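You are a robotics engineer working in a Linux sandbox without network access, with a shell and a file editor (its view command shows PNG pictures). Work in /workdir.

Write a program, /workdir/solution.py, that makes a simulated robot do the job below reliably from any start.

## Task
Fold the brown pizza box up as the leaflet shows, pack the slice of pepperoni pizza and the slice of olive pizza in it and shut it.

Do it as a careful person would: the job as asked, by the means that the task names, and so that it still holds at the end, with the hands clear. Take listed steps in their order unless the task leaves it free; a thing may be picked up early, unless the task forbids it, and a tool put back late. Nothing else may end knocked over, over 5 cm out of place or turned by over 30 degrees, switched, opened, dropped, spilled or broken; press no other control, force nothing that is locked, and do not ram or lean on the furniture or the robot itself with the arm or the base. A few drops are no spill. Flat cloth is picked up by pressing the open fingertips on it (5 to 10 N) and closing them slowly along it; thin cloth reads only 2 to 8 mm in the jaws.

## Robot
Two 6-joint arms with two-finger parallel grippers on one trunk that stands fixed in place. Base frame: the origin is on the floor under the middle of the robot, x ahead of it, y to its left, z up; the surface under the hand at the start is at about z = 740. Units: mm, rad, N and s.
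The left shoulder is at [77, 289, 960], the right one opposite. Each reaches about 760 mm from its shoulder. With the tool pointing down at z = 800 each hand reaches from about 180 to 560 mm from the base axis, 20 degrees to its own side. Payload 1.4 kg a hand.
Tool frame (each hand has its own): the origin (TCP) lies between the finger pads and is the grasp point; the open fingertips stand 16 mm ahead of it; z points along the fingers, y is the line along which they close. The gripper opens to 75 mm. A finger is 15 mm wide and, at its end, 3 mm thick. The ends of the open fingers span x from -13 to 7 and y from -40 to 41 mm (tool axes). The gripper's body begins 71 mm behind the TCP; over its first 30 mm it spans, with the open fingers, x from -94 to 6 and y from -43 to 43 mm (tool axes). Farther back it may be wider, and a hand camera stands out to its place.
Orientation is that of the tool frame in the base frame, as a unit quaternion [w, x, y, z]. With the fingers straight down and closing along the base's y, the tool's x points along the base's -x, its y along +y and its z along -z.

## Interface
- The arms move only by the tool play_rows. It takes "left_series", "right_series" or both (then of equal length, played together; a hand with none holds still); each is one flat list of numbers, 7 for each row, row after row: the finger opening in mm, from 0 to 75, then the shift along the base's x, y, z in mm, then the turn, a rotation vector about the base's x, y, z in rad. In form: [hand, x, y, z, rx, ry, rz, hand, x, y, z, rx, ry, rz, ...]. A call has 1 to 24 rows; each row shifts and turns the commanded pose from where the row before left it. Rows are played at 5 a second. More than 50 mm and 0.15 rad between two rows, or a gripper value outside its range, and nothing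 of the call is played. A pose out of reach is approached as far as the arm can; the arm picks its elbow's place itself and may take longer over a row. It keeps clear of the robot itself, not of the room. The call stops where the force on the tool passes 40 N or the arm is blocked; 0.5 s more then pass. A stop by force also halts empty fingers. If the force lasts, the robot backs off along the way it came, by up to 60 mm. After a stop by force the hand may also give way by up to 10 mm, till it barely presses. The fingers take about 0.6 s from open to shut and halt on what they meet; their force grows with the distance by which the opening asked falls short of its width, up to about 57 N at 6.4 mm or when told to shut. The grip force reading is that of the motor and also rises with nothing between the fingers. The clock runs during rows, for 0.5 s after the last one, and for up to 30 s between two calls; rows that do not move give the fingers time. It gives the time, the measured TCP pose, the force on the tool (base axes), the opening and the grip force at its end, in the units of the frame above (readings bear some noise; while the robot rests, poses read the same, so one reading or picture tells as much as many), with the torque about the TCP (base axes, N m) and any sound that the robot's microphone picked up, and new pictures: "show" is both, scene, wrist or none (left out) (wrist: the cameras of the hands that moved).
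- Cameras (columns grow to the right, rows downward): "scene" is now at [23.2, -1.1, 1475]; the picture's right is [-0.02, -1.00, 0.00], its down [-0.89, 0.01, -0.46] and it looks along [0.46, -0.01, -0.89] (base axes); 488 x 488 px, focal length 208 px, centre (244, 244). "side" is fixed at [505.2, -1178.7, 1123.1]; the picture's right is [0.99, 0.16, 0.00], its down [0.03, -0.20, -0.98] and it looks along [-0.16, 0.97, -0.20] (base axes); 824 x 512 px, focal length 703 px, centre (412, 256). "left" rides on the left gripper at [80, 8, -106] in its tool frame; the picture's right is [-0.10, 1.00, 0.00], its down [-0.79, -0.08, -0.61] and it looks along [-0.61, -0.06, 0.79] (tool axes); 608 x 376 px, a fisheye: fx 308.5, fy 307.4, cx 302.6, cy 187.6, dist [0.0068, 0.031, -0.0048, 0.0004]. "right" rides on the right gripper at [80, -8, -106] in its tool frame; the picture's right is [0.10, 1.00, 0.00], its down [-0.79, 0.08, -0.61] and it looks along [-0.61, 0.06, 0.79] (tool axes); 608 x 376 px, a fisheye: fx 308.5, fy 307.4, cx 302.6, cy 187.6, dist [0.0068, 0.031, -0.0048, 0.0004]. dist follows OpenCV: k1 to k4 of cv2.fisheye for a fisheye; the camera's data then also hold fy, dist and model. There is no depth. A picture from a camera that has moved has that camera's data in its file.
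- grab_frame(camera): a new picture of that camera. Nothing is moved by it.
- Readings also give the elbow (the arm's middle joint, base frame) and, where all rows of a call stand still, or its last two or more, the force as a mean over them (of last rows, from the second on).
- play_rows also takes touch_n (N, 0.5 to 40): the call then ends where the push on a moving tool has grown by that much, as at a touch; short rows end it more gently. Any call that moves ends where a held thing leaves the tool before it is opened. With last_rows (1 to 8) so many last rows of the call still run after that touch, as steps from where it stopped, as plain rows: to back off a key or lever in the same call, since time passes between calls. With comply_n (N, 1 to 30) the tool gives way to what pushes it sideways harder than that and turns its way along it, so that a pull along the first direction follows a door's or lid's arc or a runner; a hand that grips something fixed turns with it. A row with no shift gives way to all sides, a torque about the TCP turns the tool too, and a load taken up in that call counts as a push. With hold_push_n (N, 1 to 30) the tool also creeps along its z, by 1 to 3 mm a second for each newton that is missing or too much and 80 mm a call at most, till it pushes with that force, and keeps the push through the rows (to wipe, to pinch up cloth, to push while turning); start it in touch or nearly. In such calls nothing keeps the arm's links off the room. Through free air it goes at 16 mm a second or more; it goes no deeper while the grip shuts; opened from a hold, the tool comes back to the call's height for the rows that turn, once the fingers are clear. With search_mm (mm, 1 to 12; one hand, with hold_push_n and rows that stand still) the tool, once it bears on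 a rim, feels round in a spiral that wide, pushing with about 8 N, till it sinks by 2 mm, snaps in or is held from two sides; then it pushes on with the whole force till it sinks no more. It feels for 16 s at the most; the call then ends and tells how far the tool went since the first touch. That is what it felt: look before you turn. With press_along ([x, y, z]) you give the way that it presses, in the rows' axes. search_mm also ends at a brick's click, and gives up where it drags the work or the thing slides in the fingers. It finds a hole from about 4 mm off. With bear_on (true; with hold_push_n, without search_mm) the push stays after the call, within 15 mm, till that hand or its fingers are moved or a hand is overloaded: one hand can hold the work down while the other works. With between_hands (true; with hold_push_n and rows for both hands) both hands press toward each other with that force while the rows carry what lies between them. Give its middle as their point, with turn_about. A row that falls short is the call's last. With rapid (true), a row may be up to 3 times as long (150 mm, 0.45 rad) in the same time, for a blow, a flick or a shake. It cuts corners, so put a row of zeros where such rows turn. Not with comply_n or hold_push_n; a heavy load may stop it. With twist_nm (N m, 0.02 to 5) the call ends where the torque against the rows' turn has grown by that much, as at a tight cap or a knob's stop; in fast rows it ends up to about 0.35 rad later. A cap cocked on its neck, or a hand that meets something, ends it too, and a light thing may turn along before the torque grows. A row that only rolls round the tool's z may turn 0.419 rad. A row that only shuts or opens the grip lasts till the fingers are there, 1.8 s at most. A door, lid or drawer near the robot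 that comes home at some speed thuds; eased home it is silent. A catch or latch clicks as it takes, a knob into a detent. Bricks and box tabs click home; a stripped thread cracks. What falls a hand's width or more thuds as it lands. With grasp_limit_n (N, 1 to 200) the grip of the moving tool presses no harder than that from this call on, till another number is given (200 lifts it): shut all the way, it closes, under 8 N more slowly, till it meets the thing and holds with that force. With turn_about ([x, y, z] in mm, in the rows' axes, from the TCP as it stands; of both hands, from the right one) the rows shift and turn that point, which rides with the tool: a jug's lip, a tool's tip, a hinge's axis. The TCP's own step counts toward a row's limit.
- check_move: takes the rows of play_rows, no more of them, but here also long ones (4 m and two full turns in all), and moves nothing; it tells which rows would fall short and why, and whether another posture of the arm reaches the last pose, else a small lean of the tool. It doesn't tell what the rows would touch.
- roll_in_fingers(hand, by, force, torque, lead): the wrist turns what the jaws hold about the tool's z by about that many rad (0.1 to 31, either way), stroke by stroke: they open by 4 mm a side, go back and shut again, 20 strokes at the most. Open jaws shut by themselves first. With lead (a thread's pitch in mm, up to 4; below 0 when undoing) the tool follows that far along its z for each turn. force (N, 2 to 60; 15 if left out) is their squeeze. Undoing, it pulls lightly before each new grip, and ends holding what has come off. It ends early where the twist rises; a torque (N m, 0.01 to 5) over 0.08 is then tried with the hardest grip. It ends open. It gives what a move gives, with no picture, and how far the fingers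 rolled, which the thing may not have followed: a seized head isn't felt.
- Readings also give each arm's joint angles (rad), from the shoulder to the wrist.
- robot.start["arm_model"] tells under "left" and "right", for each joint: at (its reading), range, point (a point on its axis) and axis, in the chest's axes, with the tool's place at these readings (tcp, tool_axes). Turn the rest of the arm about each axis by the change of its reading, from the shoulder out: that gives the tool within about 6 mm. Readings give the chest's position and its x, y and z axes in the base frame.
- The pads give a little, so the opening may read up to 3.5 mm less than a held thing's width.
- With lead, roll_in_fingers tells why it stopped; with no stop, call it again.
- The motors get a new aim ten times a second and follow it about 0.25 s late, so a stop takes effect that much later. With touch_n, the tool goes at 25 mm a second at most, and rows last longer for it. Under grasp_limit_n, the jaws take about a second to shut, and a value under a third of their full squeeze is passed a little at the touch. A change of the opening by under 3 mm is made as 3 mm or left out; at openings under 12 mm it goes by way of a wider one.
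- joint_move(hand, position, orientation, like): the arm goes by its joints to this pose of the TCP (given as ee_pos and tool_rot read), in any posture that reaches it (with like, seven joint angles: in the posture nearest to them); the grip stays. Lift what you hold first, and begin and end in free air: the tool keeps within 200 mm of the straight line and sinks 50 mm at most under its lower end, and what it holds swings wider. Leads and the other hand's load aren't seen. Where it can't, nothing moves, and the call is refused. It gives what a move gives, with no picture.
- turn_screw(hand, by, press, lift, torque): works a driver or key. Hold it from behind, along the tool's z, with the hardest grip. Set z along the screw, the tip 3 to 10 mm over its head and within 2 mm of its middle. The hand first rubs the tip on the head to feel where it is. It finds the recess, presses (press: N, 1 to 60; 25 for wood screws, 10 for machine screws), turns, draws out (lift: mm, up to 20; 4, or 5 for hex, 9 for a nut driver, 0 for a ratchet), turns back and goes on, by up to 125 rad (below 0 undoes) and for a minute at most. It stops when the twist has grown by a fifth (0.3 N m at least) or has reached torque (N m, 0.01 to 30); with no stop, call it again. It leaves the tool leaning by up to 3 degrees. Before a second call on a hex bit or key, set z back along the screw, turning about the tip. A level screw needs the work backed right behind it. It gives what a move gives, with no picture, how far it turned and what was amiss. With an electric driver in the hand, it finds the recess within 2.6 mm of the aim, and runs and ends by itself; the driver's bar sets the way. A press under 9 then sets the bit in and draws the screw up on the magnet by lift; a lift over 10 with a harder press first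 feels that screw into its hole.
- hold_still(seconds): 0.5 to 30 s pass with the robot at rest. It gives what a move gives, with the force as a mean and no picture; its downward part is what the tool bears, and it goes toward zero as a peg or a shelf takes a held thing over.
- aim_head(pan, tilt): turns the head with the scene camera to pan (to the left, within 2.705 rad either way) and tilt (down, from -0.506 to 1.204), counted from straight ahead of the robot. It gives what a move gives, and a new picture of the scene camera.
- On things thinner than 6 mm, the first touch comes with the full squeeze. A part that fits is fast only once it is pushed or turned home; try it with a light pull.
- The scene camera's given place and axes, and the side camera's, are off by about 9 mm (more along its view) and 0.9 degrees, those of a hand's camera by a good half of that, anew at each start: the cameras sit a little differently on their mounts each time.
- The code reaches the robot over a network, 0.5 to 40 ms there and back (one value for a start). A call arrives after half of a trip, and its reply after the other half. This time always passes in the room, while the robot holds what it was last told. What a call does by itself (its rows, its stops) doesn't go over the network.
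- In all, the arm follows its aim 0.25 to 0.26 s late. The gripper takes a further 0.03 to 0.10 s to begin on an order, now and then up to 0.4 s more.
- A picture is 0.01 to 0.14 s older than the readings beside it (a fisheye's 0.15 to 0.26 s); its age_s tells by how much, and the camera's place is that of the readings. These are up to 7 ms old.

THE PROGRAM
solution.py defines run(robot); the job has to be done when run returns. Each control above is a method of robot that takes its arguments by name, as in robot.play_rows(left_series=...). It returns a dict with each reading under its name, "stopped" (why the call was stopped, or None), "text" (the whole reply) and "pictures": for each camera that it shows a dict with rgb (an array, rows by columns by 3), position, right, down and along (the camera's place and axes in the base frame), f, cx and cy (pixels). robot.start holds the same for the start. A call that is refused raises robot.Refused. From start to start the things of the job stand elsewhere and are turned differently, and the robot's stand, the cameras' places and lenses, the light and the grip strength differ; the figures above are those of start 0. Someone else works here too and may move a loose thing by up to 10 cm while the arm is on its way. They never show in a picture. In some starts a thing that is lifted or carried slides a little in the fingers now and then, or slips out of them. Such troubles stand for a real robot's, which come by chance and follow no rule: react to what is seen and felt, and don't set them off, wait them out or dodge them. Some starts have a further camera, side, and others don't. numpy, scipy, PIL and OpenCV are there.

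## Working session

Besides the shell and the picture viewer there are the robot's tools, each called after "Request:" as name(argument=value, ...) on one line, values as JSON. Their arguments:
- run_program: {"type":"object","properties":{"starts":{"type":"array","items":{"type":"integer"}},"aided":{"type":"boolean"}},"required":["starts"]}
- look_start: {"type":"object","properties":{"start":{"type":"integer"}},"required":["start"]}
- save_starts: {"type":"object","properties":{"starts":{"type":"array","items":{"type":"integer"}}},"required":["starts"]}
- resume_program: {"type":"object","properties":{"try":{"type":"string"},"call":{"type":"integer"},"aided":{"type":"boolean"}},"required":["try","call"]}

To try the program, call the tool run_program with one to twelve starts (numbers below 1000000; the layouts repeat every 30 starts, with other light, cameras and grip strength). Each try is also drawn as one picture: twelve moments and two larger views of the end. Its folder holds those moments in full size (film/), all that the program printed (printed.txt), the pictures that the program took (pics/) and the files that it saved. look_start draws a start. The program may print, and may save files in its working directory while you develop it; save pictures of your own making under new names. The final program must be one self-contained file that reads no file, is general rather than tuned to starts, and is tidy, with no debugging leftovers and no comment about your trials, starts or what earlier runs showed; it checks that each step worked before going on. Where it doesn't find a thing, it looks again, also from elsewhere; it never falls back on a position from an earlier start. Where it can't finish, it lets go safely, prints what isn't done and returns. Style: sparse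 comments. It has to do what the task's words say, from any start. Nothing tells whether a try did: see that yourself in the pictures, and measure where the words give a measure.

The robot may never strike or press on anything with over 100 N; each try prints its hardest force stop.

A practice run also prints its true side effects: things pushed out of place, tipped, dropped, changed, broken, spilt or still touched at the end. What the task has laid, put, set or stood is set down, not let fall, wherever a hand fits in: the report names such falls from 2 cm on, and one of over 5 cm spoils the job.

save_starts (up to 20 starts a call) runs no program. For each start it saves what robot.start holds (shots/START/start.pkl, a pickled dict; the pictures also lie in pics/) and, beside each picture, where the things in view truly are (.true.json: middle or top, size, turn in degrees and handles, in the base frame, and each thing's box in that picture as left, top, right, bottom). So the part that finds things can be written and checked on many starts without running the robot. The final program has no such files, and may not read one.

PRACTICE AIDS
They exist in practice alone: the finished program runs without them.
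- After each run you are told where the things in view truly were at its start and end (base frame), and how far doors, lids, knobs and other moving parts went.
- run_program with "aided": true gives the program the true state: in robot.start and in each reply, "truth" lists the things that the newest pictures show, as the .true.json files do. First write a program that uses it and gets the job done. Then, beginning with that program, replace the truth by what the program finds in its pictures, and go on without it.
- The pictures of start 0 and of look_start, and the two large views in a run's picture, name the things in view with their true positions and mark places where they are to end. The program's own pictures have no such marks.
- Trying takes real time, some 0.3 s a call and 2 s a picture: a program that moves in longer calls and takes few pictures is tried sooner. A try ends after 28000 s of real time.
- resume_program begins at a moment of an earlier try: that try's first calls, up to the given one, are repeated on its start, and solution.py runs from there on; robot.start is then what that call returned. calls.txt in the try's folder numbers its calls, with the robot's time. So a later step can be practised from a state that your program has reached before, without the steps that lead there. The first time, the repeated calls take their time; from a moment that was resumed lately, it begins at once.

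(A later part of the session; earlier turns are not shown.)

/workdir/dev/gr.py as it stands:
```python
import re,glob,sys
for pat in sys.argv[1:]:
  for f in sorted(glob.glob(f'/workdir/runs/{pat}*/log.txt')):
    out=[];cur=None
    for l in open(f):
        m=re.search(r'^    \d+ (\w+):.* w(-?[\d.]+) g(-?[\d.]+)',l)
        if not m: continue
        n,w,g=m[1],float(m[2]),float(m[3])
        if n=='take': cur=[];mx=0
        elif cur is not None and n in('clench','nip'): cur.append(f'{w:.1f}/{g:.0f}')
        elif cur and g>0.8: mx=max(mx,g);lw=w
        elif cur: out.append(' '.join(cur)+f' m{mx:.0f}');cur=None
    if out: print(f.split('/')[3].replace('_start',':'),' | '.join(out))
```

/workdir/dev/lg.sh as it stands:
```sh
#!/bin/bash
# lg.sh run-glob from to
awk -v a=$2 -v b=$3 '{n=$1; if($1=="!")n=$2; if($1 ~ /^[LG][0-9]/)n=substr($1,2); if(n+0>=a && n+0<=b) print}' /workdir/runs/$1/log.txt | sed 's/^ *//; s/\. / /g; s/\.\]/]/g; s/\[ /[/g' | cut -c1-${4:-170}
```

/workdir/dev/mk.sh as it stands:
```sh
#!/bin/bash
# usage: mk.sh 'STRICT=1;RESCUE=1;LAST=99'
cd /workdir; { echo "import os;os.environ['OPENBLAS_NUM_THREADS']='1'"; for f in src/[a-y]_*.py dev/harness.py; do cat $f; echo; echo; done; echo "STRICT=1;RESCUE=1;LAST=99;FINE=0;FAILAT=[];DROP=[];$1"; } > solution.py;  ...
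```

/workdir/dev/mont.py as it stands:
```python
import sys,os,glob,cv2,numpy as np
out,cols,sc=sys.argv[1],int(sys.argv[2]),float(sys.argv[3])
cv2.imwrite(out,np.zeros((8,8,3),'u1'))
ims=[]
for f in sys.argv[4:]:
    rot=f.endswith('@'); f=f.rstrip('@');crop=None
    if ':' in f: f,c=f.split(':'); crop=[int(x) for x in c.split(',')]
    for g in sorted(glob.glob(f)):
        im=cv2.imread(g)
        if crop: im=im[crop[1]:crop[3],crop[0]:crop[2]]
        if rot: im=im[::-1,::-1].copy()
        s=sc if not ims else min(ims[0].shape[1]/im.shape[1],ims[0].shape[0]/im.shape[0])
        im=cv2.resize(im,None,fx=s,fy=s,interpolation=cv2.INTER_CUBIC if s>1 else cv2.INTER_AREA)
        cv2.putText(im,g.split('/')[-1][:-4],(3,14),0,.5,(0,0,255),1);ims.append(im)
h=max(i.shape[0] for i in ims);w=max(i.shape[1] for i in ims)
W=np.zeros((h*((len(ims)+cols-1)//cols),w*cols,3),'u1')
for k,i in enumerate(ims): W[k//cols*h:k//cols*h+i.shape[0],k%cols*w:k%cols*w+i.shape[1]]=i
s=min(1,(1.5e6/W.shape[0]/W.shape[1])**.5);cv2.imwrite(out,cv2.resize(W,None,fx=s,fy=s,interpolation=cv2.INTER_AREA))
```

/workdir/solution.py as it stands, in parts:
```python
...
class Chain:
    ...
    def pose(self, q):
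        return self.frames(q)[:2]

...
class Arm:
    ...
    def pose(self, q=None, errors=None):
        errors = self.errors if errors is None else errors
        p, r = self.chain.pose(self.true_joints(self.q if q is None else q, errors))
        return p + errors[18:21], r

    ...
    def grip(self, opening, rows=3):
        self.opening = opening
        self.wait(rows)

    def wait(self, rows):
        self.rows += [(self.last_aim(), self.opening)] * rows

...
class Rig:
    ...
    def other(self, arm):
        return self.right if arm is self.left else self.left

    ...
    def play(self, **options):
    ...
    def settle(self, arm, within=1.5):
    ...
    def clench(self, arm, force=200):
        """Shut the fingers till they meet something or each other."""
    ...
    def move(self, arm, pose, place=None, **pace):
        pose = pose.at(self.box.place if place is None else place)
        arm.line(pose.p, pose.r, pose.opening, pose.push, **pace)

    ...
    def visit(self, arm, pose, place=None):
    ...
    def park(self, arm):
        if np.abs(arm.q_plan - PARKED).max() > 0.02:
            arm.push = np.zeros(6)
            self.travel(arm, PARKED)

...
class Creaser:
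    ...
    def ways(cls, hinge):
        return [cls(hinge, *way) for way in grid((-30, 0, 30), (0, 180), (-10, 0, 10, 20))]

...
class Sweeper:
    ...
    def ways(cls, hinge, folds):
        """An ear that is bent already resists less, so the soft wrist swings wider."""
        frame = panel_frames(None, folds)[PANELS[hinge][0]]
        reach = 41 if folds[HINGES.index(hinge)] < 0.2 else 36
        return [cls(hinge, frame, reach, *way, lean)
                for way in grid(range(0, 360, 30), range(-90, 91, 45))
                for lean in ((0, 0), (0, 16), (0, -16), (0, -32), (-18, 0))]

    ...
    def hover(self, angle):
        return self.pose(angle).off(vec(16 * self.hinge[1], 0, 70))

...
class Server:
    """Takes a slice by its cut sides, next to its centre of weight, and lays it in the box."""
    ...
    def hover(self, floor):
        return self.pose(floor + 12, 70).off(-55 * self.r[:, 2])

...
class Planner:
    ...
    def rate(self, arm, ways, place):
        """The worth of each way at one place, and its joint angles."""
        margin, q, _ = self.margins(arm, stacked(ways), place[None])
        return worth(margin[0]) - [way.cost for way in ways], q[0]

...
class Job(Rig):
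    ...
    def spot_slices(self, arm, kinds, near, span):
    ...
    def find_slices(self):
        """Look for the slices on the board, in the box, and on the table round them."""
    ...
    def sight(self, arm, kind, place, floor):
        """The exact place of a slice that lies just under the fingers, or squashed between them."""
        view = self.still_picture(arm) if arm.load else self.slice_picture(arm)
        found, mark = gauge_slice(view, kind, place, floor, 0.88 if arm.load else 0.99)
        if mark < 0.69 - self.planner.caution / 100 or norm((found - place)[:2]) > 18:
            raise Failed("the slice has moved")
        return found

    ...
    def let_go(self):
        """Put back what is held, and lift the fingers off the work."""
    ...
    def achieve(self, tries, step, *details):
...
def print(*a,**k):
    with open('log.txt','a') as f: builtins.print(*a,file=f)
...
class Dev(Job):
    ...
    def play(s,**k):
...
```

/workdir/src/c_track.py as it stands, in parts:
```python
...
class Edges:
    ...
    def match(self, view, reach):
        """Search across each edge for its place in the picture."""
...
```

```bash
cd /workdir && python3 dev/mont.py /tmp/m.png 2 1 runs/111_start223/v/0604_right.jpg runs/111_start223/v/0626_right.jpg runs/111_start223/v/0682_right.jpg runs/111_start223/v/0692_right.jpg
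```

```text
(no output)
```

View /tmp/m.png

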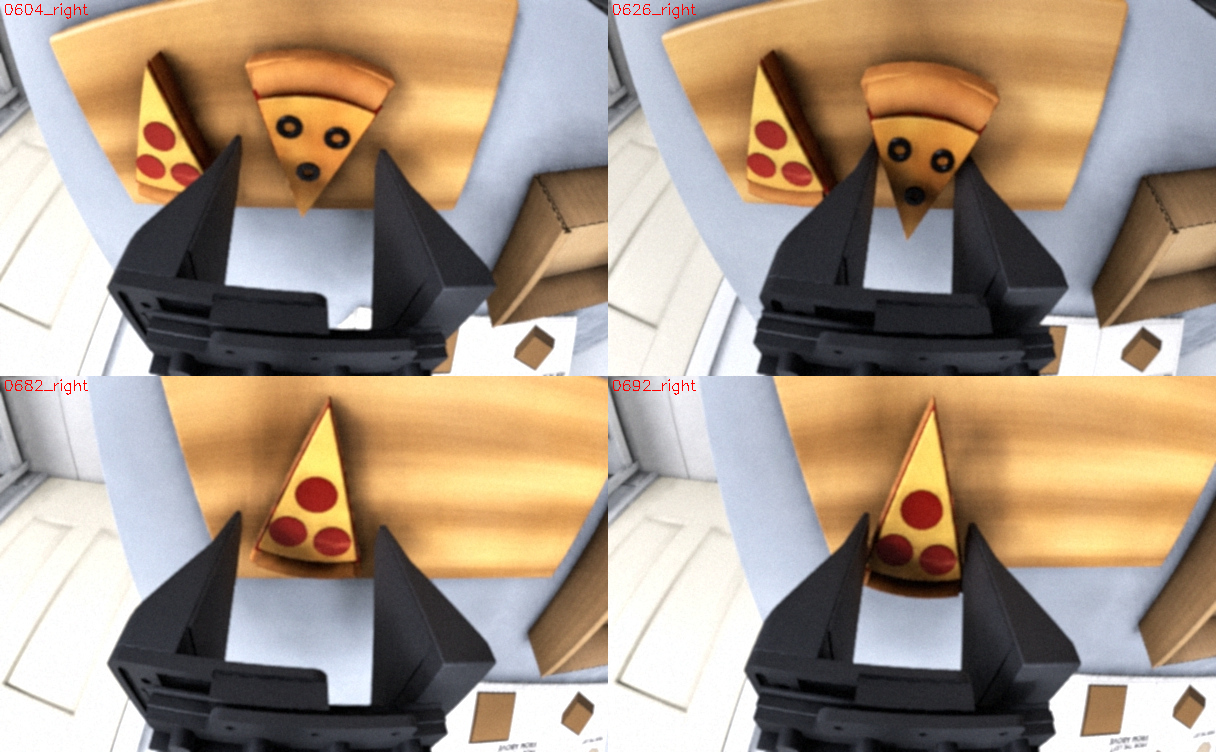

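```bash
cd /workdir && cat dev/ev.py; sed -n '/^def slice_score/,$p' src/c_find.py; grep -n "SLICE\|TOPPING" src/c_find.py | head -20; ls -d runs/*/v | wc -l; python3 dev/gr.py 092 104 | cut -c1-200
```

```text
"""Offline access to recorded pictures."""
import os;os.environ['OMP_NUM_THREADS']=os.environ['OPENBLAS_NUM_THREADS']='1'
exec(open('/workdir/dev/ld.py').read())
cv2.setNumThreads(1)
def short(n): return n if isinstance(n,str) else ''.join(w[0] for w in n[0].split())+('+' if n[1]>0 else '-')
class Fake:
    class Refused(Exception): pass
    def play_rows(s,**k): return {}
    def grab_frame(s,camera): return {'pictures':{camera:s.pic}}
_J={}
def job_of(run):
    if run not in _J:
        f=Fake();f.start=pickle.load(open(sorted(glob.glob(run+'/ck*.pkl') or glob.glob('/workdir/runs/*'+run[run.rindex('_'):]+'/ck*.pkl'))[0],'rb'))[2];_J[run]=Job(f)
    return _J[run]
def load(path):
    if not path.endswith('pkl'):
        a,b,c=path.split(':');path=f'/workdir/runs/{int(a):03d}_start{b}/v/{int(c):04d}.pkl'
    rec=pickle.load(open(path,'rb'));job=job_of(path[:path.index('/v/')])
    rec['id']=':'.join(str(int(v)) for v in re.findall(r'(\d+)_start(\d+)/v/(\d+)',path)[0])
    job.robot.pic=dict(rec['pic'],rgb=cv2.imread(path[:-4]+'_'+rec['cam']+'.jpg')[...,::-1].copy())
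    job.box.adopt(rec['x'].copy(),rec['cov'].copy())
    for k,(q,d,w) in rec['arms'].items(): a=job.arms[k];a.q=a.q_plan=q;a.drift=d;a.width=w
    job.board=rec.get('board')
    if job.board is None:
        run=path[:path.index('/v/')];job.board=pickle.load(open(sorted(glob.glob(run+'/ck*.pkl') or glob.glob('/workdir/runs/*'+run[run.rindex('_'):]+'/ck*.pkl'))[0],'rb'))[4][0]['board']
    job.box.fixed=rec.get('fixed',set());job.still_picture=lambda a:job.picture(a.side)
    return job,job.picture('scene') if rec['cam']=='scene' else job.box_picture(job.arms[rec['cam']]),rec
def draw(view,frames,col=(0,255,0),im=None,k=1):
    im=cv2.resize(view.rgb,None,fx=k,fy=k,interpolation=cv2.INTER_CUBIC) if im is None else im
    for j,(name,(p,r)) in enumerate(frames.items()):
        o=p+PANELS[name][3]@r.T
        for a,b in zip(o,np.roll(o,-1,0)):
            P=a+(b-a)*np.linspace(0,1,int(norm(b-a)/3)+2)[:,None];h=cast(frames,view.p,unit(P-view.p));h[:,j]=np.inf
            for u in view.pixel(P[h.min(1)>norm(P-view.p,axis=1)-2]):
                if view.inside(u,0): u=((u+.5)*k).astype(int);im[u[1]:u[1]+2,u[0]:u[0]+2]=col
    return im
def label(im,t):
    cv2.putText(im,t,(4,16),0,.55,(0,0,0),3);cv2.putText(im,t,(4,16),0,.55,(255,255,0),1);return im
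def paths(pat='06[1-4]*'): return sorted(glob.glob(f'/workdir/runs/{pat}/v/*.pkl'))
def ck(run,i):
    n,first,start,A,D=pickle.load(open(f'/workdir/runs/{run}/ck{i}.pkl','rb'));f=Fake();f.start=start;job=Job(f)
    for o,d in zip((job,job.left,job.right,job.box),D): vars(o).update(d)
    return job
def relook(i,k=1):
    job,v,rec=load(i);job.box.fixed=rec.get('fixed',set());f0=job.box.frames();im=draw(v,f0,(0,128,255),k=k)
    w=job.box.locate(v,rec['hinges'] or (),rec.get('held',False));x=job.box.x
    e=' '.join(f'{short(h)}={a:.0f}{job.box.angle(h)-a:+.0f}' for h,a in rec['live'].items() if abs(job.box.angle(h)-a)>4)
    print(i,f'{w:.2f}',None if rec['place'] is None else np.round((job.box.place-rec['place']-rec['offset'])*vec(1,1,57.3),1),e)
    return label(draw(v,job.box.frames(),im=im,k=k) if w>.3 else im,i)
def slice_score(view, kind, floor, extent=96, squash=1):
    """A score of places: how well the picture matches a slice there."""
    if kind == UPTURNED:
        spots, _, beyond = slice_spots(SLICE_LENGTH, 11)
        spots = spots * vec(squash, 1, 0.7) + floor * Z
        return contrast(view, 2.4 * view.redness, spots[beyond < 0], spots[beyond > 3])
    spots, shades, pattern = slice_pattern(kind, extent)

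    def score(places):
        seen = view.pick(view.green, placed(places, spots * vec(squash, 1, 1) + floor * Z))
        seen = seen - seen @ shades @ shades.T
        return seen @ pattern / np.sqrt(dot(seen, seen) + 0.01 * len(spots))

    return score


def find_slice(view, kind, floor, middle, span):
    """The place of a slice that lies on a floor of that height, and how well it matches."""
    score, steps = slice_score(view, kind, floor), np.arange(-span - 50, span + 50, 2.0)
    if kind == UPTURNED:
        seeds = grid(middle[0] + steps[25:-25:6], middle[1] + steps[25:-25:6],
                     rad(np.arange(-180, 180, 20)))
        red = view.pick(view.redness, placed(seeds, TOPPINGS + Z * (floor + SLICE_TOP))).sum(1)
        return best_place(score, seeds[np.argsort(-red)[:1500]], vec(5, 5, 0.12))
    ground = grid(middle[0] + steps, middle[1] + steps, [TABLE + floor + SLICE_TOP])
    flat = view.pick(view.green, ground).reshape(len(steps), -1).astype(float)
    (spots, _, pattern), seeds = slice_pattern(kind, 96), []
    for angle in rad(np.arange(-180, 180, 9)):
        x, y, _ = turn(Z, angle) @ spots.T
        kernel, area = (np.histogram2d(x, y, np.arange(-57, 58, 2), weights=weights)[0]
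                        for weights in (pattern, np.full(len(x), 1 / len(x))))
        spread = cv2.filter2D(flat ** 2, -1, area) - cv2.filter2D(flat, -1, area) ** 2
        match = cv2.filter2D(flat, -1, kernel) / np.sqrt(spread + 0.01)
        peaks = np.flatnonzero(match == cv2.dilate(match, np.ones((5, 5), "u1")))
        seeds += [[*ground[i, :2], angle] for i in peaks[np.argsort(-match.flat[peaks])[:20]]]
    return best_place(score, np.array(seeds), vec(2, 2, 0.08))


def gauge_slice(view, kind, place, floor, squash):
    """From near by, where the fingers may hide the crust: a slice's place and its mark."""
    seeds = place + grid(*[np.arange(-21, 22, 3)] * 2, rad([-10, 0, 10]))
    return best_place(slice_score(view, kind, floor, 76, squash), seeds, vec(1.5, 1.5, 0.05))
3:SLICE_TOP, CRUST_TOP, SLICE_LENGTH, SLICE_TAPER = 13.8, 18.0, 99.0, rad(18.5)
4:TOPPINGS = np.array([[0, -9, 0], [-11.6, 17, 0], [10.7, 14.5, 0]])
6:TOPPING_RADII = {"pepperoni": (0, 9.5), "olive": (2.4, 6.3)}
136:    spots = grid(np.arange(-44, 45, 2.2), np.arange(-61.2, 62, 2.2), [SLICE_TOP])
137:    across, along = np.abs(spots[:, 0]), spots[:, 1] + SLICE_LENGTH / 2
139:    beyond = np.maximum(across * np.cos(SLICE_TAPER) - along * np.sin(SLICE_TAPER), radius - extent)
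146:    nearest = norm((spots[:, None] - TOPPINGS)[..., :2], axis=2).min(1)
147:    light = np.where(nearest == np.clip(nearest, *TOPPING_RADII[kind]), -1.3,
158:        spots, _, beyond = slice_spots(SLICE_LENGTH, 11)
177:        red = view.pick(view.redness, placed(seeds, TOPPINGS + Z * (floor + SLICE_TOP))).sum(1)
179:    ground = grid(middle[0] + steps, middle[1] + steps, [TABLE + floor + SLICE_TOP])
169
092:110 38.0/3 38.6/6 38.6/7 m7 | 46.2/2 46.2/3 46.2/3 m3
092:111 40.5/15 40.3/8 40.3/7 m8 | 42.3/6 42.3/6 42.3/5 m6
092:112 42.0/3 42.0/4 42.0/3 m4 | 48.1/4 48.1/3 47.8/3 m4
092:113 41.8/4 41.8/4 41.8/3 m4 | 47.5/4 47.5/3 47.5/3 m4
092:114 37.5/2 38.1/7 38.1/7 m8 | 48.0/5 48.4/4 48.4/5 m5
092:115 39.5/3 39.8/5 39.8/4 m5 | 46.0/4 46.0/3 46.0/4 m4
092:116 42.3/3 42.3/3 42.3/4 m4 | 42.3/4 42.3/4 42.3/4 m4 | 44.8/4 44.8/3 44.8/3 m3
092:117 40.2/4 40.2/4 40.2/4 m4 | 43.0/4 43.0/3 43.0/4 m4 | 40.2/9 39.9/7 39.9/7 m7
092:118 40.0/4 40.0/5 39.5/4 m4 | 41.8/3 41.8/3 41.8/3 m4
092:119 39.8/4 40.1/7 40.1/7 m7 | 45.0/4 45.0/4 45.2/4 m5
092:129 40.1/6 40.1/6 40.1/6 m6 | 47.9/4 47.9/3 47.9/3 m4
092:131 39.8/14 40.6/5 40.6/5 m5 | 44.8/3 44.8/3 44.8/3 m4
104:223 42.6/3 42.6/3 42.6/3 m3 | 43.6/12 39.6/2 40.2/7 40.2/7 m8
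104:226 45.2/4 45.2/5 45.2/4 m5 | 37.7/2 39.1/7 39.1/8 39.1/8 m8
104:227 39.2/9 38.6/5 38.4/5 m5 | 45.4/3 45.4/3 45.4/4 m5
104:229 39.5/3 39.5/3 39.5/2 m4 | 45.5/4 45.5/4 45.5/3 m4
104:230 39.1/20 38.8/7 38.8/7 m8 | 42.0/16 42.0/6 42.0/6 m6
104:231 41.9/4 41.9/4 41.9/3 m4 | 45.0/3 45.0/4 45.0/4 m4
104:232 39.0/16 39.0/6 39.0/7 m7 | 42.4/6 42.4/5 42.4/6 m6
```

```bash
cd /workdir && sed -n '/^def exp/,$p' runs/110_start223/solution.py; grep "exp:29\(16\|20\)" runs/110_start232/log.txt | sed 's/.* w\([0-9.]*\) g\([0-9.]*\).*/\1\/\2/' | tr '\n' ' '
```

```text
def exp(job):
    job.achieve(4,job.survey)
    places=job.find_slices();grips=Server.ways()
    for kind in places:
        marks={arm:job.planner.rate(arm,grips,places[kind])[0] for arm in job.arms.values()}
        arm=max(marks,key=lambda a:marks[a].max());way=grips[marks[arm].argmax()];place=places[kind];floor=12
        job.park(job.other(arm));job.visit(arm,way.hover(floor),place)
        place=job.spot_slices(arm,[kind],place,100)[kind]
        for height in (32,18):
            job.move(arm,way.pose(floor+height,65),place,step=10);job.settle(arm,2);place=job.sight(arm,kind,place,floor)
        job.move(arm,way.pose(floor+2,65),place,step=4);job.settle(arm)
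        for i,limit in enumerate((4,4,4,4,7,7,7)):
            asked=57-i*0.8;o=f'T {kind[0]} l{limit}'
            arm.grip(65);job.play()
            for _ in range(9):
                arm.grip(asked,3);t=job.robot.clock;job.play(grasp_limit_n=limit);g=job.robot.last[arm.side+'_grip_force']
                if asked<52:o+=f' {asked:.1f}:{arm.width:.1f}/{g:.1f}'
                if g>2.4: break
                asked-=3.2
            arm.wait(8);job.play();o+=f' > {arm.width:.1f}/{job.robot.last[arm.side+"_grip_force"]:.1f}'
            print(o)
        arm.grip(65);job.move(arm,way.pose(90,65),place,step=10);job.play()
58.0/0.2 54.1/0.1 50.2/1.3 47.6/0.0 47.6/3.5 47.6/3.3 54.6/0.0 51.7/1.3 50.2/0.9 47.1/3.4 47.1/3.9 47.1/3.9 55.9/0.0 50.7/1.7 49.9/1.8 49.1/2.4 49.1/3.2 49.1/2.8 53.3/0.5 51.5/1.0 48.6/0.1 48.4/3.5 48.6/3.3 53.8/0.2 51.0/1.9 49.9/2.9 49.9/3.2 53.3/0.3 50.7/2.4 50.4/3.7 50.2/2.7 51.5/2.0 51.5/2.1 48.1/5.8 48.1/5.7 48.1/6.0 
```

```bash
cd /workdir && cat > exp/n1.py <<'P'
def at_slice(job,kind,places):
    grips=Server.ways()
    marks={arm:job.planner.rate(arm,grips,places[kind])[0] for arm in job.arms.values()}
    arm=max(marks,key=lambda a:marks[a].max());way=grips[marks[arm].argmax()];place=places[kind];floor=12
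    job.park(job.other(arm))
    for _ in range(3):
        try:
            job.visit(arm,way.hover(floor),place)
            place=job.spot_slices(arm,[kind],place,100)[kind]
            for height in (32,18):
                job.move(arm,way.pose(floor+height,65),place,step=10);job.settle(arm,2);place=job.sight(arm,kind,place,floor)
            break
        except Failed: job.let_go()
    job.move(arm,way.pose(floor+2,65),place,step=4);job.settle(arm)
    return arm,way,place
P
cat > exp/n2.py <<'P'
def exp(job):
    job.achieve(4,job.survey)
    places=job.find_slices()
    for kind in places:
        arm,way,place=at_slice(job,kind,places)
        for i in range(8):
            o=f'T {kind[0]} f{way.grip[0]:.0f}'
            if kind=='pepperoni':
                asked=(62 if way.grip[0] else 57)-i*0.39
                arm.grip(asked);job.play(grasp_limit_n=200)
                for _ in range(9):
                    asked-=3.1;arm.grip(asked,1);job.play()
                    o+=f' {asked:.1f}:{arm.width:.1f}/{arm.squeeze:.1f}'
                    if arm.squeeze>2.2 and abs(arm.width-asked)<1.2 or asked<(45 if way.grip[0] else 41): break
            else:
                limit=(1,1,1,2,2,2,2.6,2.6)[i];o+=f' l{limit}'
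                arm.grip(65-i*0.4);job.play(grasp_limit_n=200)
                for _ in range(12):
                    b=arm.width;arm.grip(0,1);t=job.robot.clock;job.play(grasp_limit_n=limit)
                    o+=f' {job.robot.clock-t:.1f}s:{arm.width:.1f}/{arm.squeeze:.1f}'
                    if abs(b-arm.width)<0.5: break
                arm.grip(0,1);job.play(grasp_limit_n=4);o+=f' l4 {arm.width:.1f}/{arm.squeeze:.1f}'
            for _ in range(2):
                arm.wait(5);job.play();o+=f' > {arm.width:.1f}/{arm.squeeze:.1f}'
            print(o)
        arm.grip(65);job.move(arm,way.pose(90,65),place,step=10);job.play()
P
dev/mk.sh 'STRICT=0;RESCUE=0'; cat exp/n1.py exp/n2.py >> solution.py
```

```text
(no output)
```

Request:
run_program(starts=[223,232], aided=true)

```text
start 223: the program ran to its end; ended at 286 s after 193 calls; force stops 0; side effects: none; picture: runs/112_start223/film.png
truly, at the start (base frame, mm): brown pizza box middle [407.0, 174.0, 741.0], turned 21.0 degrees; slice of pepperoni pizza middle [371.0, -225.0, 761.0], turned -85.0 degrees; brown pizza box inside top [406.0, 176.0, 743.0], turned 21.0 degrees; slice of olive pizza middle [342.0, -122.0, 761.0], turned 97.0 degrees; wooden serving board middle [357.0, -174.0, 746.0], turned 15.0 degrees; brown pizza box left front ear middle [347.0, 25.0, 741.0], turned to -0.0 degrees (shut 90.0, open 0.0); brown pizza box left side middle [304.0, 134.0, 741.0], turned to 0.0 degrees (shut 90.0, open 0.0); brown pizza box left back ear middle [262.0, 241.0, 741.0], turned to 0.0 degrees (shut 90.0, open 0.0); brown pizza box inner wall middle [469.0, 16.0, 741.0], turned to 0.0 degrees (shut 90.0, open 0.0); brown pizza box back wall middle [364.0, 282.0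, 741.0], turned to -0.0 degrees (shut 90.0, open 0.0); brown pizza box wall top middle [459.0, 41.0, 741.0], turned to -0.0 degrees (shut 90.0, open 0.0); brown pizza box front wall middle [449.0, 67.0, 741.0], turned to -0.0 degrees (shut 90.0, open 0.0); brown pizza box left lid wing middle [229.0, 351.0, 741.0], turned to 0.0 degrees (shut 90.0, open 0.0); brown pizza box lid middle [324.0, 385.0, 741.0], turned to 0.0 degrees (shut 90.0, open 0.0); brown pizza box right side middle [510.0, 215.0, 741.0], turned to 0.0 degrees (shut 90.0, open 0.0); brown pizza box right back ear middle [467.0, 322.0, 741.0], turned to 0.0 degrees (shut 90.0, open 0.0)
truly, at the end (base frame, mm): brown pizza box middle [407.0, 174.0, 741.0], turned 21.0 degrees; slice of pepperoni pizza middle [364.0, -226.0, 761.0], turned -86.0 degrees; brown pizza box inside top [406.0, 176.0, 743.0], turned 21.0 degrees; slice of olive pizza middle [342.0, -129.0, 761.0], turned 96.0 degrees; brown pizza box lid flap middle [285.0, 483.0, 741.0], turned to 0.0 degrees (shut 90.0, open 0.0); brown pizza box left lid wing middle [229.0, 351.0, 741.0], turned to 0.0 degrees (shut 90.0, open 0.0); brown pizza box lid middle [324.0, 385.0, 741.0], turned to 0.0 degrees (shut 90.0, open 0.0); brown pizza box right lid wing middle [416.0, 425.0, 741.0], turned to 0.0 degrees (shut 90.0, open 0.0); brown pizza box back wall middle [364.0, 282.0, 741.0], turned to -0.0 degrees (shut 90.0, open 0.0); brown pizza box left back ear middle [262.0, 241.0, 741.0], turned to 0.0 degrees (shut 90.0, open 0.0); brown pizza box right back ear middle [467.0, 322.0, 741.0], turned to 0.0 degrees (shut 90.0, open 0.0); wooden serving board middle [357.0, -174.0, 746.0], turned 15.0 degrees; brown pizza box left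 side middle [304.0, 134.0, 741.0], turned to 0.0 degrees (shut 90.0, open 0.0)
truly, parts that move: brown pizza box left front ear turns from 90 (shut) to 0 (open) degrees: -0 at the start, -0 to -0 on the way, -0 at the end; brown pizza box left side turns from 90 (shut) to 0 (open) degrees: 0 at the start, 0 to 0 on the way, 0 at the end; brown pizza box left back ear turns from 90 (shut) to 0 (open) degrees: 0 at the start, 0 to 0 on the way, 0 at the end; brown pizza box inner wall turns from 90 (shut) to 0 (open) degrees: 0 at the start, 0 to 0 on the way, 0 at the end; brown pizza box back wall turns from 90 (shut) to 0 (open) degrees: -0 at the start, -0 to -0 on the way, -0 at the end; brown pizza box wall top turns from 90 (shut) to 0 (open) degrees: -0 at the start, -0 to -0 on the way, -0 at the end; brown pizza box front wall turns from 90 (shut) to 0 (open) degrees: -0 at the start, -0 to -0 on the way, -0 at the end; brown pizza box left lid wing turns from 90 (shut) to 0 (open) degrees: 0 at the start, 0 to 0 on the way, 0 at the end

start 232: the program ran to its end; ended at 323 s after 228 calls; force stops 0; side effects: none; picture: runs/112_start232/film.png
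truly, at the start (base frame, mm): brown pizza box middle [330.0, 124.0, 741.0], turned 3.0 degrees; slice of pepperoni pizza middle [505.0, -343.0, 761.0], turned -105.0 degrees; brown pizza box inside top [330.0, 125.0, 743.0], turned 3.0 degrees; slice of olive pizza middle [513.0, -236.0, 761.0], turned 77.0 degrees; brown pizza box left front ear middle [225.0, 1.0, 741.0], turned to -0.0 degrees (shut 90.0, open 0.0); brown pizza box front wall middle [336.0, 8.0, 741.0], turned to -0.0 degrees (shut 90.0, open 0.0); brown pizza box wall top middle [337.0, -19.0, 741.0], turned to -0.0 degrees (shut 90.0, open 0.0); brown pizza box inner wall middle [338.0, -46.0, 741.0], turned to 0.0 degrees (shut 90.0, open 0.0); brown pizza box left side middle [220.0, 119.0, 741.0], turned to 0.0 degrees (shut 90.0, open 0.0); brown pizza box right front ear middle [446.0, 12.0, 741.0], turned to -0.0 degrees (shut 90.0, open 0.0); brown pizza box right side middle [441.0, 129.0, 741.0], turned to 0.0 degrees (shut 90.0, open 0.0); brown pizza box left back ear middle [215.0, 234.0, 741.0], turned to 0.0 degrees (shut 90.0, open 0.0); brown pizza box back wall middle [325.0, 239.0, 741.0], turned to -0.0 degrees (shut 90.0, open 0.0); brown pizza box right back ear middle [436.0, 244.0, 741.0], turned to 0.0 degrees (shut 90.0, open 0.0); brown pizza box left lid wing middle [219.0, 348.0, 741.0], turned to 0.0 degrees (shut 90.0, open 0.0); brown pizza box lid middle [320.0, 350.0, 741.0], turned to 0.0 degrees (shut 90.0, open 0.0)
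truly, at the end (base frame, mm): brown pizza box middle [330.0, 124.0, 741.0], turned 3.0 degrees; slice of pepperoni pizza middle [497.0, -341.0, 761.0], turned -102.0 degrees; brown pizza box inside top [330.0, 125.0, 743.0], turned 3.0 degrees; slice of olive pizza middle [521.0, -233.0, 761.0], turned 79.0 degrees; wooden serving board middle [509.0, -289.0, 746.0], turned -5.0 degrees; brown pizza box lid flap middle [315.0, 456.0, 741.0], turned to 0.0 degrees (shut 90.0, open 0.0); brown pizza box inner wall middle [338.0, -46.0, 741.0], turned to 0.0 degrees (shut 90.0, open 0.0); brown pizza box right front ear middle [446.0, 12.0, 741.0], turned to -0.0 degrees (shut 90.0, open 0.0); brown pizza box left lid wing middle [219.0, 348.0, 741.0], turned to 0.0 degrees (shut 90.0, open 0.0); brown pizza box wall top middle [337.0, -19.0, 741.0], turned to -0.0 degrees (shut 90.0, open 0.0); brown pizza box lid middle [320.0, 350.0, 741.0], turned to 0.0 degrees (shut 90.0, open 0.0); brown pizza box front wall middle [336.0, 8.0, 741.0], turned to -0.0 degrees (shut 90.0, open 0.0); brown pizza box right lid wing middle [421.0, 358.0, 741.0], turned to 0.0 degrees (shut 90.0, open 0.0); brown pizza box left back ear middle [215.0, 234.0, 741.0], turned to 0.0 degrees (shut 90.0, open 0.0); brown pizza box back wall middle [325.0, 239.0, 741.0], turned to -0.0 degrees (shut 90.0, open 0.0); brown pizza box left front ear middle [225.0, 1.0, 741.0], turned to -0.0 degrees (shut 90.0, open 0.0)
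truly, parts that move: brown pizza box left front ear turns from 90 (shut) to 0 (open) degrees: -0 at the start, -0 to -0 on the way, -0 at the end; brown pizza box front wall turns from 90 (shut) to 0 (open) degrees: -0 at the start, -0 to -0 on the way, -0 at the end; brown pizza box wall top turns from 90 (shut) to 0 (open) degrees: -0 at the start, -0 to -0 on the way, -0 at the end; brown pizza box inner wall turns from 90 (shut) to 0 (open) degrees: 0 at the start, 0 to 0 on the way, 0 at the end; brown pizza box left side turns from 90 (shut) to 0 (open) degrees: 0 at the start, 0 to 0 on the way, 0 at the end; brown pizza box right front ear turns from 90 (shut) to 0 (open) degrees: -0 at the start, -0 to -0 on the way, -0 at the end; brown pizza box right side turns from 90 (shut) to 0 (open) degrees: 0 at the start, 0 to 0 on the way, 0 at the end; brown pizza box left back ear turns from 90 (shut) to 0 (open) degrees: 0 at the start, 0 to 0 on the way, 0 at the end
```

```bash
cd /workdir && for r in runs/112*; do echo $r; grep "^T\|^END\|FAILED" $r/log.txt; grep -c "held thing" $r/log.txt; done
```

```text
runs/112_start223
T p f180 58.9:58.0/0.1 55.8:55.0/0.0 52.7:52.0/0.0 49.6:49.2/0.3 46.5:45.6/2.7 > 45.6/2.1 > 45.6/2.5
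T p f180 58.5:58.4/0.1 55.4:55.6/0.0 52.3:52.4/0.0 49.2:50.2/1.6 46.1:45.4/3.7 > 45.4/2.8 > 45.4/3.5
T p f180 58.1:58.4/0.0 55.0:55.4/0.0 51.9:52.4/0.0 48.8:48.6/1.4 45.7:45.2/3.4 > 45.2/3.7 > 45.2/4.1
T p f180 57.7:57.2/0.0 54.6:54.2/0.1 51.5:51.4/0.1 48.4:47.8/2.4 > 47.8/2.3 > 47.8/2.3
T p f180 57.3:57.8/0.0 54.2:53.8/0.1 51.1:50.8/0.7 48.0:47.4/2.8 > 47.4/2.3 > 47.4/2.4
T p f180 56.9:57.4/0.0 53.8:53.4/0.1 50.7:50.6/0.8 47.6:47.2/2.5 > 47.2/2.8 > 47.2/2.7
T p f180 56.6:56.2/0.1 53.5:53.2/0.2 50.4:49.6/1.7 47.3:47.2/3.3 > 47.2/4.0 > 47.2/3.4
T p f180 56.2:56.2/0.0 53.1:52.8/0.6 50.0:49.2/2.3 > 49.2/2.7 > 49.2/3.0
T o f0 l1 5.5s:42.4/2.2 0.7s:42.4/1.8 l4 35.6/4.1 > 35.4/3.2 > 35.4/3.4
END 189 Failed("left hand out of reach, approached as far as the arm can row 1 (row 1: the arm can't take that pose from this posture; short by 0.0 mm and 0.07 rad)") ['exp:2946', 'play:2804', 'play:1161']
12
runs/112_start232
T p f180 58.9:58.0/0.1 55.8:55.1/0.0 52.7:52.0/0.2 49.6:48.9/0.0 46.5:46.3/2.6 > 46.3/1.2 > 46.3/1.1
T p f180 58.5:58.2/0.1 55.4:55.4/0.1 52.3:52.3/0.1 49.2:49.4/0.1 46.1:46.3/2.0 43.0:43.2/5.3 > 43.2/5.1 > 43.2/4.9
T p f180 58.1:58.2/0.1 55.0:55.1/0.2 51.9:52.3/0.0 48.8:49.9/0.1 45.7:46.3/2.8 > 46.3/2.1 > 46.3/2.5
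T p f180 57.7:57.5/0.0 54.6:54.3/0.1 51.5:51.5/0.0 48.4:48.6/0.2 45.3:45.5/3.9 > 45.5/3.5 > 45.5/3.7
T p f180 57.3:57.5/0.1 54.2:54.3/0.1 51.1:51.5/0.0 48.0:48.1/2.5 > 48.1/2.3 > 48.1/2.1
T p f180 56.9:57.2/0.0 53.8:54.1/0.2 50.7:49.1/1.6 47.6:47.8/2.9 > 47.8/2.7 > 47.8/2.7
T p f180 56.6:56.7/0.1 53.5:53.8/0.1 50.4:49.1/2.0 47.3:47.6/3.3 > 47.6/3.0 > 47.6/3.8
T p f180 56.2:55.6/0.0 53.1:52.8/0.0 50.0:50.2/1.7 46.9:47.1/4.7 > 47.1/4.8 > 47.1/5.5
T o f0 l1 2.1s:40.3/2.3 0.7s:40.3/1.6 l4 36.7/10.2 > 35.9/7.4 > 35.9/7.3
T o f0 l1 2.3s:41.3/1.7 0.8s:41.3/1.3 l4 37.2/0.6 > 37.2/6.9 > 37.2/6.3
T o f0 l1 1.9s:43.4/0.0 0.7s:43.4/0.9 l4 38.2/2.6 > 38.7/4.3 > 38.7/4.4
T o f0 l2 2.1s:42.1/13.7 1.3s:37.7/4.3 1.2s:38.2/5.7 0.7s:38.2/6.2 l4 38.2/5.4 > 38.2/5.8 > 38.2/6.3
T o f0 l2 2.0s:42.6/2.1 0.7s:42.6/1.8 l4 38.0/1.0 > 38.0/7.2 > 38.0/7.2
T o f0 l2 1.9s:44.2/0.8 1.3s:38.5/14.2 1.2s:39.0/6.2 0.7s:39.3/6.0 l4 39.3/6.0 > 39.3/6.0 > 39.3/6.4
T o f0 l2.6 1.9s:42.9/12.0 1.4s:39.5/6.2 0.7s:39.3/6.6 l4 39.3/6.5 > 39.3/6.1 > 39.3/6.1
T o f0 l2.6 1.7s:44.5/1.1 1.4s:40.3/5.4 0.7s:40.6/5.8 l4 40.6/5.4 > 40.6/5.4 > 40.6/5.9
12
```

```bash
cd /workdir && grep -h "held thing" runs/112_start223/log.txt | cut -c1-8 | tr '\n' ' '; grep -n "^T o" runs/112_start223/log.txt | head -1 | cut -c1-20;  grep -B1 "^T p" runs/112_start223/log.txt | tail -2 | cut -c1-30; python3 - <<'P'
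import re,glob,numpy as np
n=0
for f in sorted(glob.glob('runs/*/log.txt')):
    for l in open(f):
        m=re.match(r'  G(\d+) (\w+) ([\d.]+) sq0.88 floor (-?\d+) moved \[(.*?)\] err (\[.*?\]|None) (\S+) (\S+)',l)
        if m:
            n+=1;mv=np.array(m[5].split(),float);dz=float(m[7])-int(m[4])
            if abs(mv[1])>4 or abs(dz)>6 or (m[8]!='None' and int(m[8])>4): print(f.split('/')[1],m[1],m[3],mv,'dz',dz,'tilt',m[8])
print(n)
P
```

```text
! 71 sto ! 82 sto ! 92 sto ! 96 sto ! 106 st ! 115 st ! 119 st ! 128 st ! 132 st ! 141 st ! 145 st ! 154 st 177:T o f0 l1 5.5s:4
    159 exp:2953 r[-175. -361.
T p f180 56.2:56.2/0.0 53.1:52
081_start104 812 0.88 [ 0.6 -6.5  0. ] dz -4.0 tilt 1
081_start107 806 0.72 [ 1.8 -2.8  0.6] dz -13.0 tilt 0
081_start107 812 0.69 [-0.2  0.3  1.3] dz -13.0 tilt 1
081_start97 640 0.85 [-0.5 -4.8  0.1] dz -1.0 tilt 0
092_start114 712 0.92 [-0.  -4.2  0.6] dz 0.0 tilt 1
095_start212 661 0.89 [ 1. -5.  1.] dz -3.0 tilt 0
095_start212 787 1.07 [-0.1  1.5  0.7] dz -19.0 tilt None
095_start212 793 0.67 [ -0.3 -26.8  -0.8] dz -82.0 tilt None
095_start220 614 0.87 [ 2.  -5.5  1.1] dz 2.0 tilt 0
138
```

```bash
cd /workdir && dev/lg.sh 112_start223 66 101 | sed 's/ r\[.* w/ w/; s/ l\[.* w/ w/; s/|.*//' | cut -c1-90; dev/lg.sh 112_start223 154 192 230 | sed 's/|.*//'; sed -n 150,193p runs/112_start223/calls.txt | tr '\n' ';'
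```

```text
66 exp:2939 w61.0 g0.0 F[-0 0 1] 
67 exp:2941 w58.0 g0.1 F[-0 0 1] 
68 exp:2941 w55.0 g0.0 F[-0 -0 1] 
69 exp:2941 w52.0 g0.0 F[-0 -0 1] 
70 exp:2941 w49.2 g0.3 F[-0 -0 0] 
! 71 stopped in row 1 (right hand): the held thing left the tool; the commanded pose is no
71 exp:2941 w45.6 g3.0 F[-0 0 0] 
74 exp:2941 w45.6 g2.7 F[-0 0 1] 
75 exp:2953 w45.6 g2.1 F[0 -0 1] 
76 exp:2953 w45.6 g2.5 F[0 -1 1] 
77 exp:2939 w61.6 g0.0 F[0 0 0] 
78 exp:2941 w58.4 g0.1 F[0 -0 1] 
79 exp:2941 w55.6 g0.0 F[-0 -0 1] 
80 exp:2941 w52.4 g0.0 F[0 -0 0] 
81 exp:2941 w50.2 g1.6 F[0 -0 1] 
! 82 stopped in row 1 (right hand): the held thing left the tool; the commanded pose is no
82 exp:2941 w45.4 g3.1 F[0 -0 0] 
85 exp:2941 w45.4 g3.7 F[1 -1 -0] 
86 exp:2953 w45.4 g2.8 F[0 -0 0] 
87 exp:2953 w45.4 g3.5 F[0 -0 1] 
88 exp:2939 w61.4 g0.0 F[0 0 1] 
89 exp:2941 w58.4 g0.0 F[0 -0 0] 
90 exp:2941 w55.4 g0.0 F[0 -0 0] 
91 exp:2941 w52.4 g0.0 F[0 -0 1] 
! 92 stopped in row 1 (right hand): the held thing left the tool; the commanded pose is no
92 exp:2941 w48.8 g1.5 F[0 0 0] 
95 exp:2941 w48.6 g1.4 F[0 0 0] 
! 96 stopped in row 1 (right hand): the held thing left the tool; the commanded pose is no
96 exp:2941 w45.2 g3.2 F[0 -0 0] 
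99 exp:2941 w45.2 g3.4 F[1 0 -0] 
100 exp:2953 w45.2 g3.7 F[0 0 0] 
101 exp:2953 w45.2 g4.1 F[0 -0 -0] 
! 154 stopped in row 1 (right hand): the held thing left the tool; the commanded pose is now the measured one
154 exp:2941 r[-175 -361 14] lag[1.3 -0.2 2 ] w49.2 g2.6 F[1 -0 0] 
157 exp:2941 l[-52 344 231] lag[5 1.1 1.3] w75.0 g0.1 F[1 0 0] r[-175 -361 14] lag[1.3 -0.2 2 ] w49.2 g2.3 F[0 -1 0] 
158 exp:2953 r[-175 -361 14] lag[1.3 -0.2 2 ] w49.2 g2.7 F[0 -0 0] 
159 exp:2953 r[-175 -361 14] lag[1.3 -0.2 2 ] w49.2 g3.0 F[0 -0 0] 
160 exp:2955 r[-174 -361 92] lag[0.4 0.1 -0 ] w65.2 g0.1 F[-1 0 -1] 
161 travel:1237 r[-405 -549 226] lag[0.8 0.7 0.8] w65.2 g0.1 F[0 -0 0] 
162 travel:1237 l[-187 -246 76] lag[3.3 -0.1 5.5] w70.0 g0.0 F[-0 2 2] 
163 spot_slices:2415 l[-186 -248 76] lag[2.5 1.5 5.7] w70.0 g0.1 F[-0 2 0] 
165 at_slice:2925 l[-168 -258 41] lag[2.5 -4.1 5 ] w64.0 g0.0 F[0 3 -0] 
166 at_slice:2925 l[-168 -257 41] lag[2 -4.7 5 ] w64.0 g0.1 F[-1 3 0] 
167 at_slice:2925 l[-167 -258 40] lag[1.1 -4.5 6.4] w64.0 g0.0 F[-1 3 0] 
168 at_slice:2925 l[-164 -265 50] lag[-1.8 3.9 -5.3] w64.0 g0.1 F[-0 -0 0] 
169 sight:2478 l[-164 -265 50] lag[-2.2 3.8 -5.3] w64.0 g0.0 F[0 -1 -1] 
G170 olive 0.80 sq0.99 floor 12 moved [-0.2  1.2 -0.8] err [13.8 -6.6 -1.2] 12.0 0
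171 at_slice:2925 l[-165 -258 29] lag[1.2 -3 3.9] w64.0 g0.1 F[-0 0 1] 
172 at_slice:2925 l[-165 -261 31] lag[0.6 -1 2.1] w64.0 g0.0 F[-1 4 -0] 
173 at_slice:2925 l[-165 -260 31] lag[0.7 -1.5 2.1] w64.0 g0.0 F[-1 4 -1] 
174 at_slice:2925 l[-165 -261 32] lag[0.6 -0.9 0.8] w64.0 g0.0 F[-1 4 0] 
175 sight:2478 l[-165 -261 32] lag[0.6 -0.9 0.8] w64.0 g0.0 F[-0 4 0] 
G176 olive 0.78 sq0.99 floor 12 moved [0  -0.3  0.3] err [14.1 -6.6 -0.8] 12.0 0
177 at_slice:2928 l[-165 -259 20] lag[-1.6 -2.3 -4.1] w63.8 g0.1 F[0 -2 7] 
178 at_slice:2928 l[-166 -260 20] lag[-0.7 -1.8 -3.8] w63.8 g0.1 F[1 2 8] 
179 at_slice:2928 l[-166 -260 20] lag[-0.7 -1.8 -3.8] w63.8 g0.1 F[0 2 8] 
180 at_slice:2928 l[-166 -259 19] lag[-0.6 -2.2 -2.8] w63.8 g0.2 F[0 3 8] 
181 exp:2946 l[-166 -259 19] lag[-0.6 -2.2 -2.8] w63.8 g0.1 F[0 4 8] 
182 exp:2948 l[-167 -266 19] lag[0.6 4.7 -2.6] w42.4 g2.2 F[1 -0 8] 
183 exp:2948 l[-167 -266 19] lag[0.6 4.7 -2.6] w42.4 g1.8 F[0 -1 9] 
184 exp:2951 l[-167 -266 19] lag[0.4 4.6 -2.6] w35.6 g4.1 F[-0 2 7] 
185 exp:2953 l[-167 -266 19] lag[0.4 4.6 -2.6] w35.4 g3.2 F[-0 2 6] 
186 exp:2953 l[-167 -266 19] lag[0.4 4.6 -2.6] w35.4 g3.4 F[0 3 6] 
! 187 left hand out of reach, approached as far as the arm can row 1 (row 1: the arm can't take that pose from this posture; short by 0.0 mm and 0.07 rad)
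187 exp:2946 l[-166 -267 20] lag[-1.1 5 -4.1] w64.2 g0.0 F[-0 1 0] 
190 let_go:2679 l[-173 -269 90] lag[1.3 3.8 4.9] w75.0 g0.0 F[1 3 -1] 
191 travel:1237 l[19 276 230] lag[-66 69.1 2.9] w75.0 g0.1 F[2 -0 0] 
192 travel:1237 l[-52 346 232] lag[5.3 -1 -0 ] w75.0 g0.0 F[2 0 1] 
150 223.3 s play_rows;151 224.6 s play_rows;152 225.3 s play_rows;153 226.7 s play_rows;154 227.7 s play_rows;155 228.4 s joint_move;156 229.1 s joint_move;157 231.2 s play_rows;158 232.7 s play_rows;159 234.2 s play_rows;160 237.2 s play_rows;161 239.9 s play_rows;162 245.0 s play_rows;163 245.9 s play_rows;164 245.9 s grab_frame;165 248.5 s play_rows;166 249.4 s play_rows;167 250.3 s play_rows;168 251.2 s play_rows;169 252.2 s play_rows;170 252.2 s grab_frame;171 253.2 s play_rows;172 254.1 s play_rows;173 255.0 s play_rows;174 255.9 s play_rows;175 256.8 s play_rows;176 256.8 s grab_frame;177 258.4 s play_rows;178 259.4 s play_rows;179 260.3 s play_rows;180 261.2 s play_rows;181 262.3 s play_rows;182 267.8 s play_rows;183 268.5 s play_rows;184 269.8 s play_rows;185 271.3 s play_rows;186 272.8 s play_rows;187 274.9 s play_rows;188 275.7 s joint_move;189 276.4 s joint_move;190 279.3 s play_rows;191 284.8 s play_rows;192 285.9 s play_rows;193 285.9 s grab_frame;
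```

```bash
cd /workdir && cat > exp/n3.py <<'P'
def exp(job):
    job.achieve(4,job.survey)
    places=job.find_slices()
    for kind in places:
        arm,way,place=at_slice(job,kind,places);o=f'T {kind[0]} f{way.grip[0]:.0f}'
        try:
          for i in range(24):
            if i%8==7: arm.grip(65);job.move(arm,way.pose(60,65),place,step=10);job.play(grasp_limit_n=200);arm,way,place=at_slice(job,kind,places)
            if NEW:
                arm.grip((58 if way.grip[0] else 53)-i%8*0.39);job.play(grasp_limit_n=200)
                while arm.squeeze<2.8 and arm.opening>30:
                    arm.grip(arm.opening-3.1,1);job.play()
            else:
                arm.grip(65-i%8*0.4);job.play(grasp_limit_n=200);job.clench(arm,4)
            arm.wait(2);job.play();o+=f' {arm.width:.0f}/{arm.squeeze:.1f}'
        finally: print(o)
        arm.grip(65);job.move(arm,way.pose(90,65),place,step=10);job.play()
P
sed -i 's/arm=max(marks,key=lambda a:marks\[a\].max())/arm=job.hand_for(places[kind])/' exp/n1.py
dev/mk.sh 'STRICT=0;RESCUE=0;NEW=1'; cat exp/n1.py exp/n3.py >> solution.py
```

```text
(no output)
```

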